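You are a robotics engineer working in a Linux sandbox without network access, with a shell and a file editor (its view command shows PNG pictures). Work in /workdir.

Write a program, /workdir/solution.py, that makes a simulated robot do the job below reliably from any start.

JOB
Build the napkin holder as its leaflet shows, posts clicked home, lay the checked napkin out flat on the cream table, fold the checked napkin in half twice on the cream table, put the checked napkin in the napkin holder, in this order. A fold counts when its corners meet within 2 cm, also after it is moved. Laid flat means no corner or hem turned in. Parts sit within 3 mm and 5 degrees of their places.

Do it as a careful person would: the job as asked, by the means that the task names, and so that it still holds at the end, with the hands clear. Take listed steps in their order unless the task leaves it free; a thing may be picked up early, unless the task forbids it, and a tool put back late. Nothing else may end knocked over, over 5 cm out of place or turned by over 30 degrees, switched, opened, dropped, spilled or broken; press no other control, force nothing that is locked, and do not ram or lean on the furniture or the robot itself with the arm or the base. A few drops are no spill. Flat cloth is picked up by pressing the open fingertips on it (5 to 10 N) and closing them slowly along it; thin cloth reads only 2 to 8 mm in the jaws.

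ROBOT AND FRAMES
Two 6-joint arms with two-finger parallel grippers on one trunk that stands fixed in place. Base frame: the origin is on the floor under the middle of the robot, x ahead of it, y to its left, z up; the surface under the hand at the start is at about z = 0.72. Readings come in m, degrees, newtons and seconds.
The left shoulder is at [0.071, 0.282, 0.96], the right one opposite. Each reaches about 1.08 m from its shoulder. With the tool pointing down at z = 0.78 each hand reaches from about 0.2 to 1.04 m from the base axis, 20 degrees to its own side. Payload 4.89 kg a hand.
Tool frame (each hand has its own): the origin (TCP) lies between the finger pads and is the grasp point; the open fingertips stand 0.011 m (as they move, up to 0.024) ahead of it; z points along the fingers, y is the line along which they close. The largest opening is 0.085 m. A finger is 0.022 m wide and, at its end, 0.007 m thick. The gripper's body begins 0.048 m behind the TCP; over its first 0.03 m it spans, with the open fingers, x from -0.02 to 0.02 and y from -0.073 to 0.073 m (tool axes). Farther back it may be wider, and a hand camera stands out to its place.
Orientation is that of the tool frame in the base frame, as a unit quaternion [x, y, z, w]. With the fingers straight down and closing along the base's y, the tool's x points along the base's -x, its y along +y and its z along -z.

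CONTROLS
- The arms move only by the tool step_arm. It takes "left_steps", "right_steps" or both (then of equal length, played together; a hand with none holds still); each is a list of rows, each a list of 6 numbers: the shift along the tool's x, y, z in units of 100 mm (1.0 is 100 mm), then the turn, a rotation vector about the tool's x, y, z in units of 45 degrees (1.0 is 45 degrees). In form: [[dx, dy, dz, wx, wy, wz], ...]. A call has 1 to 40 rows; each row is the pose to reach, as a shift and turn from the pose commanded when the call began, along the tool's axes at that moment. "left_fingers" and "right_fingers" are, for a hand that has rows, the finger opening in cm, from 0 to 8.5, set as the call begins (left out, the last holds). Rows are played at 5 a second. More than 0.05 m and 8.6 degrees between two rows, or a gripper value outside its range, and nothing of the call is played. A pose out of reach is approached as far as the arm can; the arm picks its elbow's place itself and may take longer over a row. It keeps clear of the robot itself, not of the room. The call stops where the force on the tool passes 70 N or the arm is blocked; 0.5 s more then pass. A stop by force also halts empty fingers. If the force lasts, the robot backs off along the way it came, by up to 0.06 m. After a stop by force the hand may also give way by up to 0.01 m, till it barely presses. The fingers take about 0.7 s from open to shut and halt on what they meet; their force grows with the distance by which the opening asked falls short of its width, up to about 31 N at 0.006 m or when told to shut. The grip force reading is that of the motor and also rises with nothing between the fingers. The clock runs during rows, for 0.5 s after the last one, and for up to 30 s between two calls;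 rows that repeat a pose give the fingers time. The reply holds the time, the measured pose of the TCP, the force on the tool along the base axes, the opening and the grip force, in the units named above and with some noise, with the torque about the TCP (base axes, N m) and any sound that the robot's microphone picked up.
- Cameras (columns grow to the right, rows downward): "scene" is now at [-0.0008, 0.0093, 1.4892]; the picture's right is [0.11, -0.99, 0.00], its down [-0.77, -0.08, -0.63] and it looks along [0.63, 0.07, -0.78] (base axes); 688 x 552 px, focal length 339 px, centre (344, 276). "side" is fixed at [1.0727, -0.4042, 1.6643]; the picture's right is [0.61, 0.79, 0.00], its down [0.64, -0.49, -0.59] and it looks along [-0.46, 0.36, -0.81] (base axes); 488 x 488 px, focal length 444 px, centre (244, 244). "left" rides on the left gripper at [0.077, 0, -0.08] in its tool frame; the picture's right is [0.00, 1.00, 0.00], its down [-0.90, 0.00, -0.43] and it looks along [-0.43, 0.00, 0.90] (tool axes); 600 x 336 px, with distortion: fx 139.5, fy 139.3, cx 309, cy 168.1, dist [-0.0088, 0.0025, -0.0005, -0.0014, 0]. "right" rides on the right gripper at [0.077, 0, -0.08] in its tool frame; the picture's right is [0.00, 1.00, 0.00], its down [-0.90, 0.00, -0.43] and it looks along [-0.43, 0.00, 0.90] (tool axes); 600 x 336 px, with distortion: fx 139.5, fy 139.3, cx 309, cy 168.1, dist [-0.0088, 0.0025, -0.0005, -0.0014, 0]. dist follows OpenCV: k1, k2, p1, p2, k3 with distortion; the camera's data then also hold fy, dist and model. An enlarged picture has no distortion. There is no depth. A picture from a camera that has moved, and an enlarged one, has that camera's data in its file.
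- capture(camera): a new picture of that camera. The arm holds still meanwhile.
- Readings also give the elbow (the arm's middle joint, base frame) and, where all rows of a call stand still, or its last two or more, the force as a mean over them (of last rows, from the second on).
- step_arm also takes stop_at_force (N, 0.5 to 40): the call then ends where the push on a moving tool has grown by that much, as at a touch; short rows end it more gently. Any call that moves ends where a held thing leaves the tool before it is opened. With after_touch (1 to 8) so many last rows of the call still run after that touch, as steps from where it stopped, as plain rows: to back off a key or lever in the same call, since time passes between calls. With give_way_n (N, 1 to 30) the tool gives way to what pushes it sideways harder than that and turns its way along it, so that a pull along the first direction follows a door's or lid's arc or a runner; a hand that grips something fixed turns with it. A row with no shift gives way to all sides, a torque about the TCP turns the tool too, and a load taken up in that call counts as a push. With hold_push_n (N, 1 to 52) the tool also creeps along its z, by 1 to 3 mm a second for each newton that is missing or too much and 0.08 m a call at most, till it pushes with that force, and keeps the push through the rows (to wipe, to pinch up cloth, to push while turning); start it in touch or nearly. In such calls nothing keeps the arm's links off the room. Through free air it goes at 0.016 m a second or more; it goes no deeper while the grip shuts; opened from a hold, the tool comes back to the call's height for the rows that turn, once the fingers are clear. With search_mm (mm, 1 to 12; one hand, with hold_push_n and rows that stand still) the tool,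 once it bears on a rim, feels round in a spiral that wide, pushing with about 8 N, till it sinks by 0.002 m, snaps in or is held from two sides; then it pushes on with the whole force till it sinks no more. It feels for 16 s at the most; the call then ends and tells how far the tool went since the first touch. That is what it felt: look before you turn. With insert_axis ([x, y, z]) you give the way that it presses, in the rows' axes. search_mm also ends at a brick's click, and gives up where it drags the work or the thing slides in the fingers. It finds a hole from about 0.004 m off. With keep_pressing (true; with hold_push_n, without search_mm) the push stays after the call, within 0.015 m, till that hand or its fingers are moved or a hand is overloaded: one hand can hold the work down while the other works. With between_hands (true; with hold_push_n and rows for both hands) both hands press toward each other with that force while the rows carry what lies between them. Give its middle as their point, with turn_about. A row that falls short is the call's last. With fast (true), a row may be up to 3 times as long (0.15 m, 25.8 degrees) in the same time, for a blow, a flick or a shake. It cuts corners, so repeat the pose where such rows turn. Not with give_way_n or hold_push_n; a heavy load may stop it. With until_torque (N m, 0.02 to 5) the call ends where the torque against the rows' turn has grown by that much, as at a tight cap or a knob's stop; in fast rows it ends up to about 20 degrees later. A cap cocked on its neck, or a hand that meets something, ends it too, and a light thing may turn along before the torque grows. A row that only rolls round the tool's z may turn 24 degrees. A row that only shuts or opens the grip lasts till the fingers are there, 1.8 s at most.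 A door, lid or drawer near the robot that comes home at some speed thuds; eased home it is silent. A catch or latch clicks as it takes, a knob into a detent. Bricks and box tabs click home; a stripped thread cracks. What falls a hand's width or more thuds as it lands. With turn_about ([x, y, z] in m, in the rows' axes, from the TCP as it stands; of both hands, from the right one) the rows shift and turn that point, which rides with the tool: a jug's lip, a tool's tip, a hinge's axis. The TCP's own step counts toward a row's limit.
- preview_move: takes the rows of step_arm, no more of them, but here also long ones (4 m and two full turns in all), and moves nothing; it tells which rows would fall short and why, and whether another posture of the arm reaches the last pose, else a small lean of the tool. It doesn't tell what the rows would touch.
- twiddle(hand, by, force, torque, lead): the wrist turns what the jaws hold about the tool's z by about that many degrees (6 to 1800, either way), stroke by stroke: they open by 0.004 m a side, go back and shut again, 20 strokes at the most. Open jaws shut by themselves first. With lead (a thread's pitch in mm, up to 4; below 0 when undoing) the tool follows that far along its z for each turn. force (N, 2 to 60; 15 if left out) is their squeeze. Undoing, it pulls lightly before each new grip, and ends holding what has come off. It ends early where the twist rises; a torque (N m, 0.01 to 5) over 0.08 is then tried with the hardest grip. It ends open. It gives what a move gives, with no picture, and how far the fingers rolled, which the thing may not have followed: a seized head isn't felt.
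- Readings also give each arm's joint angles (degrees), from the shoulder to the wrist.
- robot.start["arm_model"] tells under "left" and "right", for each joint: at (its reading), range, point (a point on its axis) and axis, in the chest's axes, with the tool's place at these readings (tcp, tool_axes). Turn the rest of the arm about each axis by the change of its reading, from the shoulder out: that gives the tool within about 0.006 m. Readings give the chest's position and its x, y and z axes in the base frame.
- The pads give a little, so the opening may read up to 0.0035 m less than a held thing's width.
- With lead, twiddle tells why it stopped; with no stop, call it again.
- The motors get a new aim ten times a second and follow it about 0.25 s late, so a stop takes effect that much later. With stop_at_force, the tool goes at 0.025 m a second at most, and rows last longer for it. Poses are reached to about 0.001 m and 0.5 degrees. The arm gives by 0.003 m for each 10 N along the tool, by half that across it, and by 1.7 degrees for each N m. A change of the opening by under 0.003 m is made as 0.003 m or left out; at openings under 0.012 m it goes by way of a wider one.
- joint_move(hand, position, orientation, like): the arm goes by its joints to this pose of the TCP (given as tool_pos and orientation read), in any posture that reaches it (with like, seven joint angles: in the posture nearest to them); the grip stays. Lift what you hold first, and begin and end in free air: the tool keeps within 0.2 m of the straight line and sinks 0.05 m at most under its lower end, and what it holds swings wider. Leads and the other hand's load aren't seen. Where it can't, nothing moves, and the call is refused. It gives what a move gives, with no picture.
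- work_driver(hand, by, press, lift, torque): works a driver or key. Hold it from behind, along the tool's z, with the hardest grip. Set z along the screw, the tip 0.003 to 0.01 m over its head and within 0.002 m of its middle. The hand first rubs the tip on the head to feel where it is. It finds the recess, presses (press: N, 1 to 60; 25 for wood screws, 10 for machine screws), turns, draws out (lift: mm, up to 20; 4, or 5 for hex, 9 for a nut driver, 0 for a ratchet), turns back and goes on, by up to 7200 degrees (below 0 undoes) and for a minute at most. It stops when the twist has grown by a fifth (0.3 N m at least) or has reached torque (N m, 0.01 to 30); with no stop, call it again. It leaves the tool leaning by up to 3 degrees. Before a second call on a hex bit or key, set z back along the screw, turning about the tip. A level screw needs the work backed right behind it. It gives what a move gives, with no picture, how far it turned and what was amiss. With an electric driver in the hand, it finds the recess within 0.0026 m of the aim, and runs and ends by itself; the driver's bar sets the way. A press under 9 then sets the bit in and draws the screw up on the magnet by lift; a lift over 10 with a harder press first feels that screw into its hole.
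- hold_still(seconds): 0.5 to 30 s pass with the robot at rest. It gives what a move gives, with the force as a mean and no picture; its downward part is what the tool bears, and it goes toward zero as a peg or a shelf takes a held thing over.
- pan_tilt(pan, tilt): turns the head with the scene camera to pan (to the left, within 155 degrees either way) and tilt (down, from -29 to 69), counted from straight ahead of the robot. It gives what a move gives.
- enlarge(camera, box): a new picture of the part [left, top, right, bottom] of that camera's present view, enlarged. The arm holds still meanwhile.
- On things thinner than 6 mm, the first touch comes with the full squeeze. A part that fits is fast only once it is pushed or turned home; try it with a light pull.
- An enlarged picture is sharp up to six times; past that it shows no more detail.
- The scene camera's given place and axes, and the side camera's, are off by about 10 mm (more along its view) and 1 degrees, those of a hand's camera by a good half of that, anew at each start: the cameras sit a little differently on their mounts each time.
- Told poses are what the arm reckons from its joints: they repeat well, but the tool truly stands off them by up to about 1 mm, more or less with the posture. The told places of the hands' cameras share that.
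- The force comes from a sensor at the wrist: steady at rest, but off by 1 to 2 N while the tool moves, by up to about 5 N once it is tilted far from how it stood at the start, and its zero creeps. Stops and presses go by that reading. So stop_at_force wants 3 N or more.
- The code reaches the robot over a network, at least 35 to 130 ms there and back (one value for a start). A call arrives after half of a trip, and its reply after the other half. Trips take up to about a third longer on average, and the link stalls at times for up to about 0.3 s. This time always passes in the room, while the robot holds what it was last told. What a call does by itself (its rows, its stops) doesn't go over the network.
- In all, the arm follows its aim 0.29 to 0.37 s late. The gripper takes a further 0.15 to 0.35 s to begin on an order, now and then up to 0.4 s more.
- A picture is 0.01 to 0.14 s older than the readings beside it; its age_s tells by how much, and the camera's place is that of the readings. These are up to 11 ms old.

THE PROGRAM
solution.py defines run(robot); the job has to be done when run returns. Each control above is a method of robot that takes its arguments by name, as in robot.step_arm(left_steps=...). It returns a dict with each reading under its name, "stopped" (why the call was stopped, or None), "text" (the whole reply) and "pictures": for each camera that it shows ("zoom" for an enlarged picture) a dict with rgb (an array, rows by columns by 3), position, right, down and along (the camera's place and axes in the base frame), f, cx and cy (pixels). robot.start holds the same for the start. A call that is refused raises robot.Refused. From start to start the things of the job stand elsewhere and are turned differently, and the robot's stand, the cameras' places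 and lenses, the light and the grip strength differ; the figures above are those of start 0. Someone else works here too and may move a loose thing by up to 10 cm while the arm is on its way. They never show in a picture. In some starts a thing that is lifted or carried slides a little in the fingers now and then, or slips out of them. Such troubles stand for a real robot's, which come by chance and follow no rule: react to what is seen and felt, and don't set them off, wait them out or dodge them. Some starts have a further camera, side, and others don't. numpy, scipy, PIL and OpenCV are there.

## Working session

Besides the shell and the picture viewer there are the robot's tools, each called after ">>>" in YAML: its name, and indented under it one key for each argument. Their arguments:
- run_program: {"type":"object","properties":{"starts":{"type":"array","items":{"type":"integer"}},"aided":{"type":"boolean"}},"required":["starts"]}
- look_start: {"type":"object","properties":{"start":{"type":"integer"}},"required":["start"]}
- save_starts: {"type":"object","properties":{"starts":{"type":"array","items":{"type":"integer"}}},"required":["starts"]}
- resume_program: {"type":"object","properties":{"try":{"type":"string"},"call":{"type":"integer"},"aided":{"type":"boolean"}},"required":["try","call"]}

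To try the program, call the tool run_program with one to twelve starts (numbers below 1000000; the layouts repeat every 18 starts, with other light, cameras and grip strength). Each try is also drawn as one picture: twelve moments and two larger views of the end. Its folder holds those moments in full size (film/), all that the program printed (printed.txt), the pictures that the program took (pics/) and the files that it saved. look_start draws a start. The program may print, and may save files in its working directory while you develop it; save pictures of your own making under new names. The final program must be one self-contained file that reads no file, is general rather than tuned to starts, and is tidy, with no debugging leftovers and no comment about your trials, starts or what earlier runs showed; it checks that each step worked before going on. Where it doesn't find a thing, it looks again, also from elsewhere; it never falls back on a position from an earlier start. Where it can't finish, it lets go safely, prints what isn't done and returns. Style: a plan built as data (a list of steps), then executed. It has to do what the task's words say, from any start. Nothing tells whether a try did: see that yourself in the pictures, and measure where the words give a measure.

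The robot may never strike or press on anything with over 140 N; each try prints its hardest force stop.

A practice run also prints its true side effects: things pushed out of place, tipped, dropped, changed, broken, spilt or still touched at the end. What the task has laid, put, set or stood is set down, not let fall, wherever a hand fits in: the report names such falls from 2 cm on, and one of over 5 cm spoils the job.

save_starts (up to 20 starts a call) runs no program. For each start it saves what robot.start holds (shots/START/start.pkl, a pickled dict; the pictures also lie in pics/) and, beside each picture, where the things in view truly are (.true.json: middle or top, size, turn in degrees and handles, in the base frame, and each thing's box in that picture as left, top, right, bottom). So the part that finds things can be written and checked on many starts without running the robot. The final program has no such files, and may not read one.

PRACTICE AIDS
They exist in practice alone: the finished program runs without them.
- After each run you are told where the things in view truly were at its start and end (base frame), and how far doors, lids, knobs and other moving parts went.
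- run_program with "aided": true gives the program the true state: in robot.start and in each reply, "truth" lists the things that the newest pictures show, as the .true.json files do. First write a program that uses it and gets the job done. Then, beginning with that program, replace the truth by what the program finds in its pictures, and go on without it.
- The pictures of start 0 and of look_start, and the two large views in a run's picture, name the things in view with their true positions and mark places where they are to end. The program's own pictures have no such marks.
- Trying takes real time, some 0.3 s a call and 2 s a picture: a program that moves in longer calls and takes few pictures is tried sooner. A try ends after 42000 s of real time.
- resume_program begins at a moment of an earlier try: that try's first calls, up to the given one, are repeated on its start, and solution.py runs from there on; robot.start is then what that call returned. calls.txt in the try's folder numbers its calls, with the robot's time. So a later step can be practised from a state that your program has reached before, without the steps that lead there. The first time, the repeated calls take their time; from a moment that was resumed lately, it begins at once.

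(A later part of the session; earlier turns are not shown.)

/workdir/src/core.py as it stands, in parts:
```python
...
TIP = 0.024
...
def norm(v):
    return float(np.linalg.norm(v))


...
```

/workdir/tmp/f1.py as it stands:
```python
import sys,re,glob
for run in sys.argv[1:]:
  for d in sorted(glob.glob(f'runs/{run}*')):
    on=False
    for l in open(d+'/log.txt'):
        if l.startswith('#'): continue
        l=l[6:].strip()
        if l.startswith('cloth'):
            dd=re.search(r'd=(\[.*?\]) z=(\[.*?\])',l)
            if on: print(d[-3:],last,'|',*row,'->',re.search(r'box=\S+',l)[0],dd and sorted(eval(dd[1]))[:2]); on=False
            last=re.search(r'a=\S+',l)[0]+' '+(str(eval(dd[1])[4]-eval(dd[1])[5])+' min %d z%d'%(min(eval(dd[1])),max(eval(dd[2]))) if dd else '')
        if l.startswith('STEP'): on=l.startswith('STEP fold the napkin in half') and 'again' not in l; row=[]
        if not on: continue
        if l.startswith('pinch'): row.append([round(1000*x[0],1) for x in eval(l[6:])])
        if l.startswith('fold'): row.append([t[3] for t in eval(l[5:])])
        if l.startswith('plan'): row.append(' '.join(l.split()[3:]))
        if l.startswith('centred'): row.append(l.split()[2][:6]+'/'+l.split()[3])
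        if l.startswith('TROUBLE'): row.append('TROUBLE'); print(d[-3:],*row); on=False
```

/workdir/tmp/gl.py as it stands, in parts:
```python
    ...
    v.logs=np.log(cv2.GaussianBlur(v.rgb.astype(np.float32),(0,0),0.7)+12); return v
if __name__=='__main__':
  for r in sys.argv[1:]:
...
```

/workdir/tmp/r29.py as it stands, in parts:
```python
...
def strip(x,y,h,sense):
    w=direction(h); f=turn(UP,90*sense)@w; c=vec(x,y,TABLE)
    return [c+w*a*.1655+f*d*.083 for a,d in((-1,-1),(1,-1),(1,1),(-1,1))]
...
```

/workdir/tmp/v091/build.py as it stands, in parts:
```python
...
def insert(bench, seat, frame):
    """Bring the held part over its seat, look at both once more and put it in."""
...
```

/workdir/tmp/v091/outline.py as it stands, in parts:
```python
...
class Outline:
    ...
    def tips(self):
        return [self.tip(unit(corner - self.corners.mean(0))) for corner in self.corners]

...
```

>>> run_program:
  starts: [156,157,158,159,160,161,162,163,164,165,166,167]
  aided: true

```text
start 156: the program ran to its end; ended at 3059 s after 1343 calls; force stops 0; side effects: none; picture: runs/091_start156/film.png
truly, at the start (base frame, m): oak slat middle [0.612, 0.096, 0.736], turned -91.0 degrees; oak slat middle [0.576, 0.049, 0.736], turned -91.0 degrees; oak slat middle [0.854, -0.122, 0.736], turned -178.0 degrees; oak slat middle [0.864, -0.258, 0.736], turned 160.0 degrees; grooved post middle [0.593, -0.279, 0.735], turned 143.0 degrees; grooved post middle [0.72, -0.332, 0.735], turned -21.0 degrees; grooved post middle [0.604, -0.161, 0.735], turned -122.0 degrees; grooved post middle [0.696, -0.247, 0.735], turned 72.0 degrees; checked napkin middle [0.781, 0.406, 0.74], its own corners [[0.71, 0.413, 0.721], [0.793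, 0.307, 0.722], [0.918, 0.425, 0.721], [0.73, 0.524, 0.721]], 25% lying open; cream table top [0.885, -0.27, 0.72], turned -90.0 degrees; napkin holder top [0.79, 0.045, 0.732], turned -90.0 degrees; napkin holder middle [0.79, 0.045, 0.73], turned -90.0 degrees
truly, at the end (base frame, m): oak slat middle [0.657, -0.283, 0.76], turned 180.0 degrees; oak slat middle [0.656, -0.504, 0.76], turned 0.0 degrees; oak slat middle [0.547, -0.394, 0.76], turned 90.0 degrees; oak slat middle [0.766, -0.394, 0.76], turned -90.0 degrees; grooved post middle [0.767, -0.284, 0.756], turned 180.0 degrees; grooved post middle [0.547, -0.283, 0.756], turned 180.0 degrees; grooved post middle [0.766, -0.504, 0.756], turned -89.0 degrees; grooved post middle [0.546, -0.503, 0.756], turned -90.0 degrees; checked napkin middle [0.655, -0.4, 0.736], its own corners [[0.583, -0.49, 0.737], [0.585, -0.485, 0.736], [0.559, -0.458, 0.733], [0.581, -0.478, 0.736]], 28% lying open; cream table top [0.885, -0.27, 0.72], turned -90.0 degrees; napkin holder top [0.656, -0.394, 0.732], turned -90.0 degrees; napkin holder middle [0.656, -0.394, 0.73], turned -90.0 degrees; child t-shirt middle [0.807, -0.7, 0.742], its own corners (two of the hem, then the upper outer ends) [[0.757, -0.723, 0.723], [0.811, -0.694, 0.722], [0.839, -0.762, 0.721], [0.763, -0.585, 0.722]], the middle of its top edge [0.852, -0.665, 0.722], 22% lying open
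check that its corners meet: once more
check that its corners meet: the napkin does not lie neatly in the holder
TIME UP

start 157: the program ran to its end; ended at 2899 s after 1217 calls; force stops 0; side effects: none; picture: runs/091_start157/film.png
truly, at the start (base frame, m): oak slat middle [0.737, 0.072, 0.736], turned -90.0 degrees; oak slat middle [0.691, 0.088, 0.736], turned -86.0 degrees; oak slat middle [0.927, -0.212, 0.736], turned -176.0 degrees; oak slat middle [0.916, -0.137, 0.736], turned 167.0 degrees; grooved post middle [0.754, -0.136, 0.744], turned -85.0 degrees; grooved post middle [0.742, -0.278, 0.735], turned -118.0 degrees; grooved post middle [0.748, -0.334, 0.735], turned 35.0 degrees; grooved post middle [0.674, -0.138, 0.735], turned 145.0 degrees; checked napkin middle [0.894, 0.387, 0.741], its own corners [[0.839, 0.386, 0.723], [0.945, 0.301, 0.722], [0.872, 0.421, 0.758], [0.827, 0.497, 0.721]], 17% lying open; cream table top [0.985, -0.27, 0.72], turned -90.0 degrees; napkin holder top [0.89, 0.045, 0.732], turned -90.0 degrees
truly, at the end (base frame, m): oak slat middle [0.758, -0.284, 0.76], turned 0.0 degrees; oak slat middle [0.756, -0.505, 0.76], turned -1.0 degrees; oak slat middle [0.867, -0.395, 0.76], turned -90.0 degrees; oak slat middle [0.647, -0.393, 0.76], turned -91.0 degrees; grooved post middle [0.868, -0.286, 0.756], turned -92.0 degrees; grooved post middle [0.646, -0.504, 0.756], turned -90.0 degrees; grooved post middle [0.648, -0.284, 0.756], turned 179.0 degrees; grooved post middle [0.866, -0.506, 0.756], turned 180.0 degrees; checked napkin middle [0.81, -0.037, 0.729], its own corners [[0.841, -0.09, 0.721], [0.808, 0.129, 0.732], [0.895, 0.085, 0.721], [0.803, -0.194, 0.721]],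 36% lying open; cream table top [0.985, -0.27, 0.72], turned -90.0 degrees; napkin holder top [0.757, -0.395, 0.732], turned -90.0 degrees
slide the left slat in: the part does not go in
check that its corners meet: the napkin's corners do not meet
spreading the napkin: the fingers did not catch the cloth as they should
spreading the napkin: the fingers did not catch the cloth as they should
spreading the napkin: the fingers did not catch the cloth as they should
spreading the napkin: the cloth has slipped from the fingers
TIME UP

start 158: the program ran to its end; ended at 2692 s after 1219 calls; force stops 0; side effects: none; picture: runs/091_start158/film.png
truly, at the start (base frame, m): oak slat middle [0.44, -0.432, 0.736], turned -89.0 degrees; oak slat middle [0.397, -0.439, 0.736], turned -95.0 degrees; oak slat middle [0.568, -0.67, 0.736], turned -180.0 degrees; oak slat middle [0.652, -0.801, 0.736], turned -26.0 degrees; grooved post middle [0.496, -0.865, 0.735], turned -134.0 degrees; grooved post middle [0.383, -0.745, 0.735], turned 87.0 degrees; grooved post middle [0.414, -0.668, 0.735], turned -66.0 degrees; grooved post middle [0.49, -0.771, 0.735], turned 56.0 degrees; checked napkin middle [0.57, -0.096, 0.745], its own corners [[0.505, -0.086, 0.723], [0.595, -0.186, 0.726], [0.684, -0.106, 0.721], [0.544, 0.03, 0.722]], 24% lying open; cream table top [0.685, -0.77, 0.72], turned -90.0 degrees; napkin holder top [0.59, -0.455, 0.732], turned -90.0 degrees
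truly, at the end (base frame, m): oak slat middle [0.584, -0.351, 0.76], turned 1.0 degrees; oak slat middle [0.586, -0.572, 0.76], turned 1.0 degrees; oak slat middle [0.695, -0.46, 0.76], turned 91.0 degrees; oak slat middle [0.476, -0.462, 0.76], turned -89.0 degrees; grooved post middle [0.694, -0.35, 0.756], turned 91.0 degrees; grooved post middle [0.476, -0.572, 0.756], turned 91.0 degrees; grooved post middle [0.696, -0.57, 0.756], turned -179.0 degrees; grooved post middle [0.474, -0.352, 0.756], turned 90.0 degrees; checked napkin middle [0.644, -0.036, 0.723], its own corners [[0.81, -0.189, 0.722], [0.499, -0.194, 0.73], [0.55, 0.111, 0.721], [0.764, 0.113, 0.734]], 86% lying open; cream table top [0.685, -0.77, 0.72], turned -90.0 degrees; napkin holder top [0.585, -0.461, 0.732], turned -89.0 degrees; shutter rail middle [0.625, 0.36, 0.816], turned -90.0 degrees; shutter rail middle [0.625, 0.44, 0.816], turned -90.0 degrees; rail block middle [0.625, 0.4, 0.733], turned -90.0 degrees; locking peg middle [0.528, 0.36, 0.751], turned -90.0 degrees; napkin holder middle [0.585, -0.461, 0.73], turned -89.0 degrees
check that its corners meet: once more
spreading the napkin: the fingers did not catch the cloth as they should
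spreading the napkin: the fingers did not catch the cloth as they should
spreading the napkin: the fingers did not catch the cloth as they should
spreading the napkin: the fingers did not catch the cloth as they should
spreading the napkin: the fingers did not catch the cloth as they should
spreading the napkin: the fingers did not catch the cloth as they should
spreading the napkin: the fingers did not catch the cloth as they should
spreading the napkin: the fingers did not catch the cloth as they should
spreading the napkin: the cloth has slipped from the fingers
spreading the napkin: the fingers did not catch the cloth as they should
spreading the napkin: the fingers did not catch the cloth as they should
spreading the napkin: the fingers did not catch the cloth as they should
TIME UP

start 159: the program ran to its end; ended at 2868 s after 1254 calls; force stops 0; side effects: none; picture: runs/091_start159/film.png
truly, at the start (base frame, m): oak slat middle [0.669, -0.042, 0.736], turned -91.0 degrees; oak slat middle [0.631, -0.018, 0.736], turned -94.0 degrees; oak slat middle [0.879, -0.386, 0.736], turned 56.0 degrees; oak slat middle [0.866, -0.269, 0.736], turned 3.0 degrees; grooved post middle [0.654, -0.182, 0.735], turned 52.0 degrees; grooved post middle [0.678, -0.248, 0.735], turned -67.0 degrees; grooved post middle [0.742, -0.337, 0.735], turned 57.0 degrees; grooved post middle [0.891, -0.218, 0.735], turned -108.0 degrees; checked napkin middle [0.839, 0.286, 0.74], its own corners [[0.771, 0.317, 0.721], [0.813, 0.192, 0.723], [0.917, 0.321, 0.749], [0.857, 0.408, 0.721]], 25% lying open; cream table top [0.935, -0.37, 0.72], turned -90.0 degrees; napkin holder top [0.84, -0.055, 0.732], turned -90.0 degrees
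truly, at the end (base frame, m): oak slat middle [0.701, -0.294, 0.76], turned 179.0 degrees; oak slat middle [0.697, -0.515, 0.76], turned -1.0 degrees; oak slat middle [0.809, -0.407, 0.76], turned 89.0 degrees; oak slat middle [0.589, -0.403, 0.76], turned -91.0 degrees; grooved post middle [0.807, -0.516, 0.756], turned 179.0 degrees; grooved post middle [0.811, -0.296, 0.756], turned -180.0 degrees; grooved post middle [0.587, -0.513, 0.756], turned 179.0 degrees; grooved post middle [0.591, -0.293, 0.756], turned 179.0 degrees; checked napkin middle [0.781, 0.027, 0.722], its own corners [[0.626, -0.139, 0.733], [0.938, -0.126, 0.721], [0.937, 0.177, 0.722], [0.612, 0.187, 0.723]], 94% lying open; cream table top [0.935, -0.37, 0.72], turned -90.0 degrees; napkin holder top [0.699, -0.405, 0.732], turned -91.0 degrees; napkin holder middle [0.699, -0.405, 0.73], turned -91.0 degrees; napkin holder leaflet middle [1.151, -0.241, 0.853], turned -85.0 degrees
fold the napkin in half: the halves do not meet
spreading the napkin: the fingers did not catch the cloth as they should
spreading the napkin: the fingers did not catch the cloth as they should
spreading the napkin: the fingers did not catch the cloth as they should
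spreading the napkin: the fingers did not catch the cloth as they should
spreading the napkin: the fingers did not catch the cloth as they should
spreading the napkin: the cloth has slipped from the fingers
check that its corners meet: the napkin's corners do not meet
TIME UP

start 160: the program ran to its end; ended at 2314 s after 1126 calls; force stops 0; side effects: none; picture: runs/091_start160/film.png
truly, at the start (base frame, m): oak slat middle [0.374, 0.002, 0.736], turned -88.0 degrees; oak slat middle [0.326, -0.004, 0.736], turned -81.0 degrees; oak slat middle [0.554, -0.183, 0.736], turned 1.0 degrees; oak slat middle [0.588, -0.219, 0.736], turned -2.0 degrees; grooved post middle [0.526, -0.322, 0.735], turned 172.0 degrees; grooved post middle [0.519, -0.401, 0.735], turned -72.0 degrees; grooved post middle [0.34, -0.163, 0.735], turned -143.0 degrees; grooved post middle [0.412, -0.275, 0.735], turned -113.0 degrees; checked napkin middle [0.569, 0.338, 0.741], its own corners [[0.517, 0.345, 0.734], [0.577, 0.25, 0.722], [0.649, 0.351, 0.721], [0.518, 0.461, 0.721]], 20% lying open; cream table top [0.635, -0.32, 0.72], turned -90.0 degrees; napkin holder top [0.54, -0.005, 0.732], turned -90.0 degrees; napkin holder leaflet middle [0.821, -0.305, 0.853], turned -93.0 degrees; napkin holder middle [0.54, -0.005, 0.73], turned -90.0 degrees
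truly, at the end (base frame, m): oak slat middle [0.51, -0.306, 0.76], turned 179.0 degrees; oak slat middle [0.509, -0.526, 0.76], turned 0.0 degrees; oak slat middle [0.4, -0.415, 0.76], turned -90.0 degrees; oak slat middle [0.619, -0.416, 0.76], turned 90.0 degrees; grooved post middle [0.62, -0.307, 0.756], turned 180.0 degrees; grooved post middle [0.619, -0.527, 0.756], turned 90.0 degrees; grooved post middle [0.4, -0.305, 0.756], turned 0.0 degrees; grooved post middle [0.399, -0.525, 0.756], turned 0.0 degrees; checked napkin middle [0.521, -0.049, 0.732], its own corners [[0.544, 0.033, 0.721], [0.53, -0.211, 0.721], [0.526, -0.207, 0.725], [0.515, 0.008, 0.722]], 34% lying open; cream table top [0.635, -0.32, 0.72], turned -90.0 degrees; napkin holder top [0.509, -0.416, 0.732], turned -90.0 degrees; napkin holder middle [0.509, -0.416, 0.73], turned -90.0 degrees; napkin holder leaflet middle [0.821, -0.305, 0.853], turned -93.0 degrees; child t-shirt middle [0.557, -0.75, 0.742], its own corners (two of the hem, then the upper outer ends) [[0.507, -0.773, 0.723], [0.561, -0.744, 0.722], [0.589, -0.812, 0.721], [0.513, -0.635, 0.722]], the middle of its top edge [0.602, -0.715, 0.722], 22% lying open
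put the napkin in the holder: the fingers have lost the fold
spreading the napkin: the fingers did not catch the cloth as they should
spreading the napkin: the fingers did not catch the cloth as they should
spreading the napkin: the fingers did not catch the cloth as they should
spreading the napkin: the fingers did not catch the cloth as they should
fold the napkin in half again: the fingers do not catch all the layers
TIME UP

start 161: the program ran to its end; ended at 2525 s after 1126 calls; force stops 0; side effects: none; picture: runs/091_start161/film.png
truly, at the start (base frame, m): oak slat middle [0.572, 0.032, 0.736], turned -93.0 degrees; oak slat middle [0.522, 0.031, 0.736], turned -87.0 degrees; oak slat middle [0.754, -0.172, 0.736], turned 4.0 degrees; oak slat middle [0.737, -0.322, 0.736], turned 163.0 degrees; grooved post middle [0.778, -0.244, 0.735], turned 4.0 degrees; grooved post middle [0.54, -0.166, 0.735], turned 39.0 degrees; grooved post middle [0.649, -0.24, 0.744], turned -77.0 degrees; grooved post middle [0.541, -0.311, 0.735], turned -130.0 degrees; checked napkin middle [0.707, 0.384, 0.74], its own corners [[0.657, 0.366, 0.732], [0.755, 0.291, 0.722], [0.669, 0.362, 0.759], [0.631, 0.481, 0.721]], 17% lying open; cream table top [0.835, -0.32, 0.72], turned -90.0 degrees; napkin holder top [0.74, -0.005, 0.732], turned -90.0 degrees; napkin holder leaflet middle [0.999, -0.225, 0.853], turned -87.0 degrees; napkin holder middle [0.74, -0.005, 0.73], turned -90.0 degrees
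truly, at the end (base frame, m): oak slat middle [0.607, -0.128, 0.76], turned -2.0 degrees; oak slat middle [0.598, -0.349, 0.76], turned -2.0 degrees; oak slat middle [0.493, -0.234, 0.76], turned -92.0 degrees; oak slat middle [0.712, -0.243, 0.76], turned -92.0 degrees; grooved post middle [0.708, -0.353, 0.756], turned 177.0 degrees; grooved post middle [0.497, -0.124, 0.756], turned -92.0 degrees; grooved post middle [0.717, -0.133, 0.756], turned -93.0 degrees; grooved post middle [0.488, -0.344, 0.756], turned 87.0 degrees; checked napkin middle [0.601, -0.245, 0.735], its own corners [[0.518, -0.319, 0.737], [0.524, -0.32, 0.733], [0.515, -0.321, 0.736], [0.517, -0.308, 0.739]], 26% lying open; cream table top [0.835, -0.32, 0.72], turned -90.0 degrees; napkin holder top [0.603, -0.239, 0.732], turned -92.0 degrees; brass hinge middle [0.622, 0.81, 0.769], turned -90.0 degrees
check that its corners meet: once more
Done.

start 162: the program ran to its end; ended at 2549 s after 1140 calls; force stops 0; side effects: none; picture: runs/091_start162/film.png
truly, at the start (base frame, m): oak slat middle [0.523, 0.045, 0.736], turned -90.0 degrees; oak slat middle [0.489, 0.169, 0.736], turned 90.0 degrees; oak slat middle [0.637, -0.116, 0.736], turned 5.0 degrees; oak slat middle [0.701, -0.163, 0.736], turned 0.0 degrees; grooved post middle [0.59, -0.236, 0.735], turned -113.0 degrees; grooved post middle [0.461, -0.015, 0.735], turned 156.0 degrees; grooved post middle [0.804, -0.245, 0.735], turned -52.0 degrees; grooved post middle [0.522, -0.323, 0.735], turned 99.0 degrees; checked napkin middle [0.646, 0.42, 0.742], its own corners [[0.589, 0.449, 0.721], [0.632, 0.322, 0.725], [0.679, 0.314, 0.747], [0.668, 0.551, 0.721]], 24% lying open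; cream table top [0.785, -0.27, 0.72], turned -90.0 degrees; napkin holder top [0.671, 0.046, 0.732], turned 89.0 degrees; napkin holder leaflet middle [0.974, -0.224, 0.853], turned -97.0 degrees; napkin holder middle [0.671, 0.046, 0.73], turned 89.0 degrees
truly, at the end (base frame, m): oak slat middle [0.641, -0.103, 0.76], turned -180.0 degrees; oak slat middle [0.642, -0.323, 0.76], turned -180.0 degrees; oak slat middle [0.532, -0.215, 0.76], turned -90.0 degrees; oak slat middle [0.751, -0.214, 0.76], turned 90.0 degrees; grooved post middle [0.532, -0.324, 0.756], turned 1.0 degrees; grooved post middle [0.752, -0.323, 0.756], turned -89.0 degrees; grooved post middle [0.751, -0.103, 0.756], turned -89.0 degrees; grooved post middle [0.531, -0.104, 0.756], turned -180.0 degrees; checked napkin middle [0.638, -0.216, 0.736], its own corners [[0.559, -0.299, 0.739], [0.574, -0.303, 0.741], [0.561, -0.297, 0.739], [0.557, -0.285, 0.741]], 25% lying open; cream table top [0.785, -0.27, 0.72], turned -90.0 degrees; napkin holder top [0.642, -0.214, 0.732], turned 90.0 degrees; brass hinge middle [0.572, 0.86, 0.769], turned -90.0 degrees; brass hinge middle [0.572, 0.94, 0.769], turned -90.0 degrees
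spreading the napkin: the fingers did not catch the cloth as they should
check that its corners meet: once more
Done.

start 163: the program ran to its end; ended at 2761 s after 1207 calls; force stops 0; side effects: none; picture: runs/091_start163/film.png
truly, at the start (base frame, m): oak slat middle [0.624, 0.128, 0.736], turned -92.0 degrees; oak slat middle [0.575, 0.074, 0.736], turned 81.0 degrees; oak slat middle [0.854, -0.114, 0.736], turned -4.0 degrees; oak slat middle [0.815, -0.181, 0.736], turned 6.0 degrees; grooved post middle [0.653, -0.322, 0.735], turned -180.0 degrees; grooved post middle [0.756, -0.276, 0.735], turned 151.0 degrees; grooved post middle [0.658, -0.221, 0.735], turned -149.0 degrees; grooved post middle [0.637, -0.134, 0.735], turned 92.0 degrees; checked napkin middle [0.812, 0.461, 0.741], its own corners [[0.74, 0.455, 0.721], [0.833, 0.373, 0.721], [0.902, 0.505, 0.745], [0.774, 0.589, 0.722]], 23% lying open; cream table top [0.885, -0.27, 0.72], turned -90.0 degrees; napkin holder top [0.79, 0.045, 0.732], turned -90.0 degrees; napkin holder middle [0.79, 0.045, 0.73], turned -90.0 degrees
truly, at the end (base frame, m): oak slat middle [0.659, -0.284, 0.76], turned 179.0 degrees; oak slat middle [0.654, -0.505, 0.76], turned 179.0 degrees; oak slat middle [0.547, -0.391, 0.76], turned -91.0 degrees; oak slat middle [0.766, -0.397, 0.76], turned -91.0 degrees; grooved post middle [0.549, -0.282, 0.756], turned 178.0 degrees; grooved post middle [0.544, -0.502, 0.756], turned 178.0 degrees; grooved post middle [0.764, -0.507, 0.756], turned -91.0 degrees; grooved post middle [0.769, -0.287, 0.756], turned 179.0 degrees; checked napkin middle [0.715, 0.031, 0.725], its own corners [[0.783, -0.097, 0.735], [0.835, 0.183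, 0.721], [0.837, -0.039, 0.721], [0.517, -0.078, 0.728]], 47% lying open; cream table top [0.885, -0.27, 0.72], turned -90.0 degrees; napkin holder top [0.657, -0.395, 0.732], turned -91.0 degrees
fold the napkin in half: the halves do not meet
spreading the napkin: the fingers did not catch the cloth as they should
spreading the napkin: the fingers did not catch the cloth as they should
spreading the napkin: the fingers did not catch the cloth as they should
spreading the napkin: the fingers did not catch the cloth as they should
spreading the napkin: the fingers did not catch the cloth as they should
spreading the napkin: the fingers did not catch the cloth as they should
check that its corners meet: the napkin's corners do not meet
spreading the napkin: the fingers did not catch the cloth as they should
TIME UP

start 164: the program ran to its end; ended at 2825 s after 1230 calls; force stops 0; side effects: none; picture: runs/091_start164/film.png
truly, at the start (base frame, m): oak slat middle [0.673, 0.055, 0.736], turned -97.0 degrees; oak slat middle [0.618, -0.005, 0.736], turned -94.0 degrees; oak slat middle [0.863, -0.12, 0.736], turned 0.0 degrees; oak slat middle [0.962, -0.248, 0.736], turned 127.0 degrees; grooved post middle [0.741, -0.319, 0.735], turned 112.0 degrees; grooved post middle [0.656, -0.28, 0.735], turned -30.0 degrees; grooved post middle [0.768, -0.171, 0.735], turned 94.0 degrees; grooved post middle [0.853, -0.263, 0.735], turned 158.0 degrees; checked napkin middle [0.893, 0.466, 0.739], its own corners [[0.841, 0.461, 0.738], [0.896, 0.364, 0.723], [0.904, 0.504, 0.756], [0.843, 0.587, 0.721]], 22% lying open; cream table top [0.935, -0.27, 0.72], turned -90.0 degrees; napkin holder top [0.84, 0.045, 0.732], turned -90.0 degrees
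truly, at the end (base frame, m): oak slat middle [0.697, -0.171, 0.76], turned 2.0 degrees; oak slat middle [0.703, -0.391, 0.76], turned 1.0 degrees; oak slat middle [0.591, -0.283, 0.76], turned -89.0 degrees; oak slat middle [0.81, -0.277, 0.76], turned -89.0 degrees; grooved post middle [0.593, -0.393, 0.756], turned 92.0 degrees; grooved post middle [0.588, -0.173, 0.756], turned -179.0 degrees; grooved post middle [0.808, -0.168, 0.756], turned -179.0 degrees; grooved post middle [0.813, -0.388, 0.756], turned -179.0 degrees; checked napkin middle [0.699, -0.28, 0.736], its own corners [[0.617, -0.358, 0.738], [0.621, -0.358, 0.738], [0.625, -0.362, 0.733], [0.616, -0.352, 0.737]], 25% lying open; cream table top [0.935, -0.27, 0.72], turned -90.0 degrees; napkin holder top [0.701, -0.28, 0.732], turned -89.0 degrees
check that its corners meet: the napkin's corners do not meet
check that its corners meet: the napkin's corners do not meet
spreading the napkin: the fingers did not catch the cloth as they should
Done.

start 165: the program ran to its end; ended at 3038 s after 1329 calls; force stops 0; side effects: none; picture: runs/091_start165/film.png
truly, at the start (base frame, m): oak slat middle [0.52, 0.038, 0.736], turned -88.0 degrees; oak slat middle [0.467, -0.04, 0.736], turned -101.0 degrees; oak slat middle [0.723, -0.295, 0.736], turned -153.0 degrees; oak slat middle [0.69, -0.176, 0.736], turned -1.0 degrees; grooved post middle [0.613, -0.126, 0.735], turned -56.0 degrees; grooved post middle [0.585, -0.239, 0.735], turned 72.0 degrees; grooved post middle [0.498, -0.293, 0.735], turned -146.0 degrees; grooved post middle [0.499, -0.213, 0.735], turned 42.0 degrees; checked napkin middle [0.726, 0.487, 0.744], its own corners [[0.68, 0.533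, 0.721], [0.73, 0.402, 0.727], [0.808, 0.537, 0.731], [0.717, 0.624, 0.721]], 21% lying open; cream table top [0.785, -0.27, 0.72], turned -90.0 degrees; napkin holder top [0.69, 0.045, 0.732], turned -90.0 degrees
truly, at the end (base frame, m): oak slat middle [0.595, -0.256, 0.76], turned 175.0 degrees; oak slat middle [0.577, -0.476, 0.76], turned -5.0 degrees; oak slat middle [0.476, -0.357, 0.76], turned 86.0 degrees; oak slat middle [0.696, -0.374, 0.76], turned 85.0 degrees; grooved post middle [0.468, -0.467, 0.756], turned -5.0 degrees; grooved post middle [0.485, -0.247, 0.756], turned 173.0 degrees; grooved post middle [0.687, -0.484, 0.756], turned 174.0 degrees; grooved post middle [0.704, -0.265, 0.756], turned 177.0 degrees; checked napkin middle [0.671, 0.053, 0.724], its own corners [[0.728, 0.222, 0.727], [0.515, 0.195, 0.721], [0.579, -0.109, 0.721], [0.729, -0.086, 0.735]], 71% lying open; cream table top [0.785, -0.27, 0.72], turned -90.0 degrees; napkin holder top [0.586, -0.366, 0.732], turned -95.0 degrees; napkin holder leaflet middle [0.949, -0.064, 0.853], turned -90.0 degrees; napkin holder middle [0.586, -0.366, 0.73], turned -95.0 degrees
click the far right post home: the right hand did not get there: None
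click the far right post home: the right hand did not get there: None
click the near left post home: the part has slipped in or out of the fingers
click the near left post home: the fingers did not shut on the part
slide the left slat in: the part has slipped in or out of the fingers
check that its corners meet: once more
spreading the napkin: the fingers did not catch the cloth as they should
spreading the napkin: the fingers did not catch the cloth as they should
check that its corners meet: the napkin's corners do not meet
TIME UP

start 166: the program ran to its end; ended at 2909 s after 1348 calls; force stops 0; side effects: none; picture: runs/091_start166/film.png
truly, at the start (base frame, m): oak slat middle [0.427, -0.317, 0.736], turned -87.0 degrees; oak slat middle [0.388, -0.315, 0.736], turned -93.0 degrees; oak slat middle [0.605, -0.526, 0.736], turned 5.0 degrees; oak slat middle [0.613, -0.565, 0.736], turned 0.0 degrees; grooved post middle [0.5, -0.647, 0.735], turned 38.0 degrees; grooved post middle [0.418, -0.613, 0.735], turned -121.0 degrees; grooved post middle [0.614, -0.704, 0.735], turned 95.0 degrees; grooved post middle [0.608, -0.634, 0.735], turned 73.0 degrees; checked napkin middle [0.578, 0.047, 0.739], its own corners [[0.524, 0.048, 0.728], [0.571, -0.053, 0.723], [0.582, 0.127, 0.744], [0.543, 0.164, 0.721]], 19% lying open; cream table top [0.685, -0.67, 0.72], turned -90.0 degrees; napkin holder top [0.59, -0.355, 0.732], turned -90.0 degrees; napkin holder middle [0.59, -0.355, 0.73], turned -90.0 degrees
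truly, at the end (base frame, m): oak slat middle [0.584, -0.266, 0.76], turned -2.0 degrees; oak slat middle [0.577, -0.487, 0.76], turned -2.0 degrees; oak slat middle [0.472, -0.372, 0.76], turned -92.0 degrees; oak slat middle [0.69, -0.379, 0.76], turned 88.0 degrees; grooved post middle [0.695, -0.27, 0.756], turned 177.0 degrees; grooved post middle [0.467, -0.482, 0.756], turned -92.0 degrees; grooved post middle [0.687, -0.49, 0.756], turned -92.0 degrees; grooved post middle [0.475, -0.263, 0.756], turned -2.0 degrees; checked napkin middle [0.57, -0.387, 0.744], its own corners [[0.464, -0.404, 0.744], [0.48, -0.388, 0.744], [0.501, -0.286, 0.733], [0.503, -0.312, 0.735]], 26% lying open; cream table top [0.685, -0.67, 0.72], turned -90.0 degrees; napkin holder top [0.581, -0.376, 0.732], turned -92.0 degrees; napkin holder middle [0.581, -0.376, 0.73], turned -92.0 degrees; napkin holder leaflet middle [0.869, -0.462, 0.853], turned -100.0 degrees; brass hinge middle [0.472, 0.54, 0.769], turned -90.0 degrees; locking peg middle [0.528, 0.54, 0.751], turned -90.0 degrees; shutter rail middle [0.625, 0.54, 0.816], turned -90.0 degrees
truly, parts that move: left front window handle turns from 0 (shut) to 90 (open) degrees: 0 at the start, 0 to 0 on the way, 0 at the end
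check that its corners meet: once more
spreading the napkin: the fingers did not catch the cloth as they should
spreading the napkin: the fingers did not catch the cloth as they should
spreading the napkin: the fingers did not catch the cloth as they should
spreading the napkin: the fingers did not catch the cloth as they should
check that its corners meet: the napkin does not lie neatly in the holder
TIME UP

start 167: the program ran to its end; ended at 2820 s after 1256 calls; force stops 0; side effects: none; picture: runs/091_start167/film.png
truly, at the start (base frame, m): oak slat middle [0.565, 0.049, 0.736], turned 100.0 degrees; oak slat middle [0.513, 0.091, 0.736], turned 92.0 degrees; oak slat middle [0.76, -0.168, 0.736], turned -1.0 degrees; oak slat middle [0.741, -0.333, 0.736], turned 24.0 degrees; grooved post middle [0.692, -0.234, 0.735], turned -124.0 degrees; grooved post middle [0.82, -0.245, 0.735], turned -137.0 degrees; grooved post middle [0.587, -0.37, 0.735], turned 37.0 degrees; grooved post middle [0.621, -0.243, 0.735], turned 160.0 degrees; checked napkin middle [0.696, 0.369, 0.741], its own corners [[0.641, 0.382, 0.738], [0.722, 0.276, 0.722], [0.649, 0.332, 0.761], [0.615, 0.483, 0.721]], 19% lying open; cream table top [0.835, -0.32, 0.72], turned -90.0 degrees; napkin holder top [0.74, -0.005, 0.732], turned -90.0 degrees; napkin holder middle [0.74, -0.005, 0.73], turned -90.0 degrees
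truly, at the end (base frame, m): oak slat middle [0.602, -0.291, 0.76], turned -180.0 degrees; oak slat middle [0.603, -0.511, 0.76], turned -180.0 degrees; oak slat middle [0.493, -0.401, 0.76], turned -90.0 degrees; oak slat middle [0.713, -0.4, 0.76], turned 90.0 degrees; grooved post middle [0.714, -0.51, 0.756], turned -91.0 degrees; grooved post middle [0.494, -0.512, 0.756], turned 90.0 degrees; grooved post middle [0.493, -0.292, 0.756], turned -89.0 degrees; grooved post middle [0.713, -0.291, 0.756], turned -179.0 degrees; checked napkin middle [0.719, 0.027, 0.726], its own corners [[0.744, -0.215, 0.721], [0.598, 0.036, 0.731], [0.748, 0.254, 0.73], [0.619, 0.042, 0.732]], 32% lying open; cream table top [0.835, -0.32, 0.72], turned -90.0 degrees; napkin holder top [0.603, -0.401, 0.732], turned -90.0 degrees; napkin holder leaflet middle [1.038, -0.296, 0.853], turned -85.0 degrees; napkin holder middle [0.603, -0.401, 0.73], turned -90.0 degrees
check that its corners meet: the napkin's corners do not meet
check that its corners meet: the napkin's corners do not meet
spreading the napkin: the fingers did not catch the cloth as they should
spreading the napkin: the hands cannot turn the napkin
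spreading the napkin: the hands cannot turn the napkin
spreading the napkin: the fingers did not catch the cloth as they should
spreading the napkin: the hands cannot turn the napkin
spreading the napkin: the fingers did not catch the cloth as they should
spreading the napkin: the hands cannot turn the napkin
spreading the napkin: the fingers did not catch the cloth as they should
TIME UP
```

```bash
cd /workdir; cat > tmp/ov.py <<'E'
import glob,re,sys
for d in sorted(glob.glob(f'runs/{sys.argv[1]}_start*')):
    L=open(d+'/log.txt').read().split('\n')
    step='';out=[]
    for l in L:
        if '>> STEP' in l:
            step=l.split('STEP')[1].strip()
            if step.startswith('fold') or step.startswith('put'): out.append(('|F2' if 'again' in step else '\n    @'+step.split()[-1]+' F1' if step.startswith('fold') else '|P'))
        if '>> pinch' in l and (step.startswith('fold') or step.startswith('put')):
            out.append('/'.join(str(round(float(x)*1e4)) for x in re.findall(r'\((-?\d[\d.e-]*),',l)))
        if '>> cloth' in l and step.startswith('fold the napkin in half') and 'd=' in l:
            out.append(str(sorted(eval(l.split('d=')[1].split(' z')[0]))[:2]))
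        if '>> TIP loose0' in l: out.append('table '+l.split()[3])
        if 'RESULT' in l: out.append('=> '+' '.join(l.split()[3:11]))
        if 'TROUBLE' in l and not step.startswith('lay'): out.append('!'+l.split('TROUBLE')[1][-22:])
        if 'DEBUGFAIL' in l or 'no low' in l: out.append(l[5:60])
    print(d[5:],' '.join(out))
E
python3 tmp/ov.py 091; python3 rs.py 091 v | head -12; python3 tmp/f1.py 091
```

```text
091_start156 
    @2751 F1 20/20 [4, 7] |F2 24/35 table 15 |P 24/29 => across 1 rise 8 true 14 xy 12 ! once more  
    @6274 F1 20/20 [7, 12] |F2 20/20 20/20 20/20 29/20 24/29 table 47 |P 24/24 ! neatly in the holder 
091_start157 !e part does not go in  
    @4488 F1 20/20 [8, 14] |F2 24/28 table 19 |P 24/24 => across 18 rise 21 true 18 xy 9 !s corners do not meet   DEBUGFAIL dbg_cloth PicklingError("Can't pickle <class  DEBUGFAIL dbg_cloth PicklingError("Can't pickle <class  DEBUGFAIL dbg_cloth PicklingError("Can't pickle <class
091_start158 
    @1304 F1 19/19 [3, 13] |F2 19/26 19/29 32/32 table 13 |P 29/29 => across 12 rise 2 true 11 xy 11 ! once more   DEBUGFAIL dbg_cloth PicklingError("Can't pickle <class  DEBUGFAIL dbg_cloth PicklingError("Can't pickle <class  DEBUGFAIL dbg_cloth PicklingError("Can't pickle <class  DEBUGFAIL dbg_cloth PicklingError("Can't pickle <class  DEBUGFAIL dbg_cloth PicklingError("Can't pickle <class  DEBUGFAIL dbg_cloth PicklingError("Can't pickle <class  DEBUGFAIL dbg_cloth PicklingError("Can't pickle <class  DEBUGFAIL dbg_cloth PicklingError("Can't pickle <class  DEBUGFAIL dbg_cloth PicklingError("Can't pickle <class  DEBUGFAIL dbg_cloth PicklingError("Can't pickle <class  DEBUGFAIL dbg_cloth PicklingError("Can't pickle <class
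091_start159 
    @1746 F1 16/16 [19, 32] !he halves do not meet   DEBUGFAIL dbg_cloth PicklingError("Can't pickle <class  DEBUGFAIL dbg_cloth PicklingError("Can't pickle <class  DEBUGFAIL dbg_cloth PicklingError("Can't pickle <class  DEBUGFAIL dbg_cloth PicklingError("Can't pickle <class  DEBUGFAIL dbg_cloth PicklingError("Can't pickle <class 
    @5232 F1 20/20 [7, 11] |F2 29/20 29/23 table 16 |P 23/23 => across 14 rise 9 true 20 xy 19 !s corners do not meet 
091_start160 
    @1785 F1 20/20 [4, 5] |F2 20/20 20/96 20/92 24/100 20/96 20/32 table 21 |P !rs have lost the fold   DEBUGFAIL dbg_cloth PicklingError("Can't pickle <class  DEBUGFAIL dbg_cloth PicklingError("Can't pickle <class  DEBUGFAIL dbg_cloth PicklingError("Can't pickle <class  DEBUGFAIL dbg_cloth PicklingError("Can't pickle <class 
    @5154 F1 20/20 [10, 18] |F2 20/20 24/20 24/20 24/20 24/92 24/20 20/20 20/80 20/96 20/100 ! catch all the layers 
091_start161 
    @2887 F1 16/21 [13, 13] |F2 21/21 32/23 table 15 |P 28/21 => across 11 rise 1 true 19 xy 19 ! once more  
    @5662 F1 16/16 [9, 9] |F2 23/16 21/21 23/28 table 18 |P 21/28 => across 1 rise 3 true 15 xy 14
091_start162  DEBUGFAIL dbg_cloth PicklingError("Can't pickle <class 
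    @1513 F1 19/15 [9, 9] |F2 22/19 22/33 table 10 |P 22/22 => across 10 rise 5 true 12 xy 11 ! once more  
    @5191 F1 19/19 [14, 14] |F2 15/19 19/19 19/19 19/22 22/19 19/30 table 34 |P 19/22 => across 1 rise 8 true 25 xy 25
091_start163 
    @1731 F1 20/15 [17, 32] !he halves do not meet   DEBUGFAIL dbg_cloth PicklingError("Can't pickle <class  DEBUGFAIL dbg_cloth PicklingError("Can't pickle <class  DEBUGFAIL dbg_cloth PicklingError("Can't pickle <class  DEBUGFAIL dbg_cloth PicklingError("Can't pickle <class  DEBUGFAIL dbg_cloth PicklingError("Can't pickle <class  DEBUGFAIL dbg_cloth PicklingError("Can't pickle <class 
    @5080 F1 20/20 [13, 27] |F2 20/20 20/20 20/20 20/20 20/20 24/20 20/20 24/28 table 14 |P 24/28 => across 1 rise 16 true 17 xy 11 !s corners do not meet 
091_start164 
    @1590 F1 20/17 [10, 19] |F2 20/20 17/20 20/20 20/20 20/32 table 31 |P 23/29 => across 17 rise 17 true 21 xy 21 !s corners do not meet  
    @3609 F1 20/20 [9, 14] |F2 20/29 29/23 table 24 |P 29/23 => across 22 rise 13 true 22 xy 16 !s corners do not meet   DEBUGFAIL dbg_cloth PicklingError("Can't pickle <class  DEBUGFAIL dbg_cloth PicklingError("Can't pickle <class 
    @6145 F1 20/20 [12, 13] |F2 20/20 20/29 table 14 |P 20/23 => across 10 rise 9 true 14 xy 13
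091_start165 !d not get there: None  !d not get there: None  !or out of the fingers  ! not shut on the part  !or out of the fingers  
    @1866 F1 16/19 [3, 7] |F2 29/35 table 6 |P 24/29 => across 5 rise 3 true 5 xy 4 ! once more   DEBUGFAIL dbg_cloth PicklingError("Can't pickle <class  DEBUGFAIL dbg_cloth PicklingError("Can't pickle <class 
    @3984 F1 19/19 [7, 10] |F2 24/19 24/24 table 27 |P 24/29 => across 21 rise 23 true 19 xy 13 !s corners do not meet 
091_start166 
    @2835 F1 20/20 [6, 10] |F2 20/29 20/29 29/29 table 18 |P 23/29 => across 9 rise 8 true 20 xy 18 ! once more   DEBUGFAIL dbg_cloth PicklingError("Can't pickle <class  DEBUGFAIL dbg_cloth PicklingError("Can't pickle <class  DEBUGFAIL dbg_cloth PicklingError("Can't pickle <class  DEBUGFAIL dbg_cloth PicklingError("Can't pickle <class 
    @6328 F1 20/20 [8, 16] |F2 23/23 table 46 |P 20/23 ! neatly in the holder 
091_start167 
    @1691 F1 17/20 [8, 14] |F2 20/23 23/23 table 10 |P 23/23 => across 13 rise 6 true 12 xy 12 !s corners do not meet  
    @3642 F1 20/20 [5, 9] |F2 20/20 26/23 table 14 |P 23/23 => across 13 rise 11 true 16 xy 13 !s corners do not meet   DEBUGFAIL dbg_cloth PicklingError("Can't pickle <class  DEBUGFAIL dbg_cloth PicklingError("Can't pickle <class  DEBUGFAIL dbg_cloth PicklingError("Can't pickle <class  DEBUGFAIL dbg_cloth PicklingError("Can't pickle <class
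56 c:42 t:49>48/0 bd:78>81/63 dd:91>89/38 dd:92>91/29 dd:79>79/75 dd:99>101/8 c:44 t:55>54/0 bd:87>87/43 dd:96>97/36 dd:79>79/68 dd:100>98/15 dd:100>101/15 dd:80>80/76 dd:101>103/4
57 c:30 c:42 t:46>44/0 bd:82>85/59 dd:93>90/51 dd:97>98/22 dd:80>80/70 dd:97>95/24 dd:94>95/54 dd:77>78/75 dd:96>101/11 c:25>25/0 c:22 c:20 c! c! c! c:21 c:26 c:37 c!
58 c:32 c:45 t:47 db:97>102/6 c:51 t:48 db! bb~! db! bb~! db! bb! db! bb! db:93>100/14 dd:99>100/15 dd:84>83/60 dd! c:36 c:40 c:33 c! c! c! c:36 t:47 db:77 db:77 dd:80 dd:86>84/65 dd:91>88/57 dd
59 c:37 t:46>44/0 bd:76>81/72 dd:101>101/5 dd! dd! dd! dd! dd! dd! c:29 c:28 c:32 t:57>52/0 bd:76 dd:87>86/43 dd:100>94/32 dd:102>102/11 dd:83>83/65 dd:100>103/6 c:56 t:48>46/0 bd:81>80/83 dd
60 c:35 t:51>52/0 db:84 dd:98>101/7 dd:99>101/10 c:29 c:23 c:26 c! c! c! c:29 c:35 t:50>52/0 bd! bb:60 dd:85 dd:89 dd:94>100/11 dd:45 c:33 c
61 c:30 c:32 c:39 t:49>46/0 bd:78>74/87 dd:88 dd:89 dd:72>72/93 dd:97>100/10 c:45 t:47>47/0 db:72>75/65 dd:97>98/17 dd:99>100/8 dd:79>77/71 dd:98>99/9
62 c:45 t:48>47/0 db! bb:96>100/5 c:62 t:53>51/0 bd:85>85/44 dd:81>78/47 dd:83>79/41 dd:84>87/44 dd:92>97/14 dd:93>98/26 dd:78>74/71 dd:100>101/8
63 c:41 t:49>47/0 db:95>98/14 dd:100>101/5 dd! dd! dd! dd! dd! dd! t:31 t:29 c:32 c:35 c:40 c:34 c:33 t:27 t:47>48/0 bd:73>73/119 dd:94>99/8 c:50 t:46>48/0 bd!
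64 c:36 t:46>45/0 db:100>99/10 c:50 t:53>53/0 bd:83>80/76 dd:96>99/6 c:39 c:44 c:49 t:48>46/0 bd:44 bd! bb:82>84/46 dd:98>100/10
65 c:40 t:47>47/0 bd:69 dd:95>98/10 c! c! c:31 c:34 c:35 t:45>44/0 bd:94>98/10 c:36 c:31 c:30 t:38>40/0 db:74>73/98 dd:94>94/29 dd:96>81/65 dd:99>99/16 dd
66 c:36 c:48 t:51>51/0 bd:88>95/20 dd:97>98/19 dd:81>81/76 dd:97>99/14 dd:98>101/12 c:46 c:35 c:34 c! c! c! c:37 t:49>52/0 bd! bb:91>94/38 dd:96>99/20 dd:82>79/60 dd:98>101/6
67 c:35 t:48>47/0 bd:88>86/85 dd:100>101/8 c:54 t:46>46/0 bd:91>98/10 dd:97>99/10 c:34 c:28 c:32 t:36>34/0 db! t:34>34/0 bd~! c:25 t:34>33/0 bd! t:32>34/0 db~! c:36 t:31 t
156 a=1.009 -7 min 327 z6 | [0, 0] -2 way 90 35 0.0008/0.41 -0.005/0.41 [2.0, 2.0] -> box=0.337x0.169 [4, 7]
156 a=1.029 2 min 328 z8 | [0, 0] -4 way 90 35 -0.003/0.41 -0.002/0.41 [2.0, 2.0] -> box=0.344x0.170 [7, 12]
157 a=1.010 8 min 323 z13 | [0, 0] -1 way 0 35 -0.005/0.31 -0.001/0.31 [2.0, 2.0] -> box=0.338x0.168 [8, 14]
158 a=1.019 0 min 331 z2 | [0, 0] -6 way -90 35 -0.005/0.39 -0.001/0.39 [1.9, 1.9] -> box=0.337x0.171 [3, 13]
159 a=1.013 6 min 322 z17 | [8, 8] 0 way 90 35 -0.002/0.36 -0.002/0.36 [1.6, 1.6] -> box=0.349x0.179 [19, 32]
159 a=1.029 8 min 324 z8 | [8, 8] 0 way 90 35 0.0039/-0.49 0.0046/-0.49 [2.0, 2.0] -> box=0.342x0.170 [7, 11]
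160 a=1.008 -13 min 317 z10 | [0, 0] -2 way 90 35 0.0016/-0.37 0.0036/-0.37 [2.0, 2.0] -> box=0.338x0.169 [4, 5]
160 a=0.997 26 min 315 z11 | [0, 0] -5 way 90 35 -0.003/0.33 0.0008/0.33 [2.0, 2.0] -> box=0.340x0.170 [10, 18]
161 a=0.998 6 min 320 z3 | [0, 0] 2 way -90 35 0.0031/0.4 -0.001/0.4 [1.6, 2.1] -> box=0.344x0.170 [13, 13]
161 a=0.993 16 min 322 z12 | [0, 0] -2 way 90 35 -2.111/0.47 0.0031/0.47 [1.6, 1.6] -> box=0.340x0.168 [9, 9]
162 a=1.003 10 min 328 z7 | [0, 0] 0 way 90 35 -0.004/0.36 -0.000/0.36 [1.9, 1.5] -> box=0.341x0.170 [9, 9]
162 a=1.008 4 min 322 z6 | [0, 0] 2 way 90 35 0.0010/-0.47 0.0009/-0.47 [1.9, 1.9] -> box=0.338x0.168 [14, 14]
163 a=1.013 4 min 327 z6 | [8, 8] 0 way 90 35 0.0006/-0.46 0.0036/-0.46 [2.0, 1.5] -> box=0.352x0.173 [17, 32]
163 a=0.986 19 min 316 z15 | [8, 8] 2 way 90 35 0.0001/-0.4 0.0057/-0.4 [2.0, 2.0] -> box=0.338x0.170 [13, 27]
164 a=0.987 13 min 315 z14 | [8, 8] -1 way 90 35 -0.005/0.35 -0.001/0.35 [2.0, 1.7] -> box=0.339x0.171 [10, 19]
164 a=0.991 -11 min 322 z15 | [0, 0] 2 way 0 35 -0.001/0.39 -0.000/0.39 [2.0, 2.0] -> box=0.338x0.169 [9, 14]
164 a=0.998 5 min 319 z13 | [8, 8] 0 way 90 35 0.0010/-0.45 0.0027/-0.45 [2.0, 2.0] -> box=0.340x0.170 [12, 13]
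165 a=0.979 -2 min 325 z10 | [0, 0] -3 way 90 35 -0.000/-0.38 0.0017/-0.38 [1.6, 1.9] -> box=0.338x0.171 [3, 7]
165 a=0.984 10 min 305 z13 | [0, 0] -4 way 90 35 -0.001/0.3 0.0007/0.3 [1.9, 1.9] -> box=0.340x0.168 [7, 10]
166 a=1.013 4 min 322 z4 | [0, 0] -2 way -90 35 -5.099/-0.4 0.0018/-0.4 [2.0, 2.0] -> box=0.340x0.169 [6, 10]
166 a=1.007 16 min 323 z9 | [0, 0] -4 way -90 35 -0.001/0.43 -0.001/0.43 [2.0, 2.0] -> box=0.339x0.169 [8, 16]
167 a=1.006 -14 min 322 z10 | [0, 0] -2 way -90 35 -0.002/0.44 -0.003/0.44 [1.7, 2.0] -> box=0.338x0.169 [8, 14]
167 a=0.990 -5 min 320 z6 | [0, 0] -2 way -90 35 0.0047/-0.44 0.0006/-0.44 [2.0, 2.0] -> box=0.339x0.169 [5, 9]
```

```bash
cd /workdir; cat > tmp/tips.py <<'E'
"montage of close-ups with true corners: tips.py tag out [crop]"
import sys,glob,pickle,cv2,numpy as np
sys.path.insert(0,'/workdir')
def load(f):
    v=pickle.load(open(f,'rb'))[0]; m=pickle.load(open(f[:-1],'rb')); return v,m
def proj(v,p):
    l=(p-v['frame'][:3,3])@v['frame'][:3,:3]; return v['centre']+v['f']*l[...,:2]/l[...,2:]
if __name__=='__main__':
    tags=sys.argv[1].split(','); half=float(sys.argv[2]); S=int(sys.argv[3]); cols=int(sys.argv[4]); ims=[]
    for f in sorted(f for t in tags for f in glob.glob(f'runs/09*/t*_{t}.pkl')):
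        v,m=load(f); c=m['corners']; px=proj(v,c); mid=px.mean(0); r=half*v['f']/np.linalg.norm(c.mean(0)-v['frame'][:3,3]); k=S/2/r
        M=np.array([[k,0,S/2-k*mid[0]],[0,k,S/2-k*mid[1]]]); im=cv2.warpAffine(v['rgb'][:,:,::-1],M,(S,S),flags=cv2.INTER_CUBIC)
        for i,p in enumerate(px): q=tuple((M@np.r_[p,1]).round().astype(int)); cv2.circle(im,q,2,(0,0,255),-1); cv2.putText(im,str(i),(q[0]+3,q[1]-3),0,.35,(0,255,255),1)
        cv2.putText(im,f"{f.split('start')[1][:9]} {1000*max(np.linalg.norm(a-b) for a in c for b in c):.0f}",(3,14),0,.5,(0,0,255),1); ims.append(im)
    ims+=[ims[0]*0]*(-len(ims)%cols)
    cv2.imwrite('tmp/k.png',np.vstack([np.hstack(ims[i:i+cols]) for i in range(0,len(ims),cols)]))
E
python3 tmp/tips.py end0 0.03 310 6
```

```text
(no output)
```

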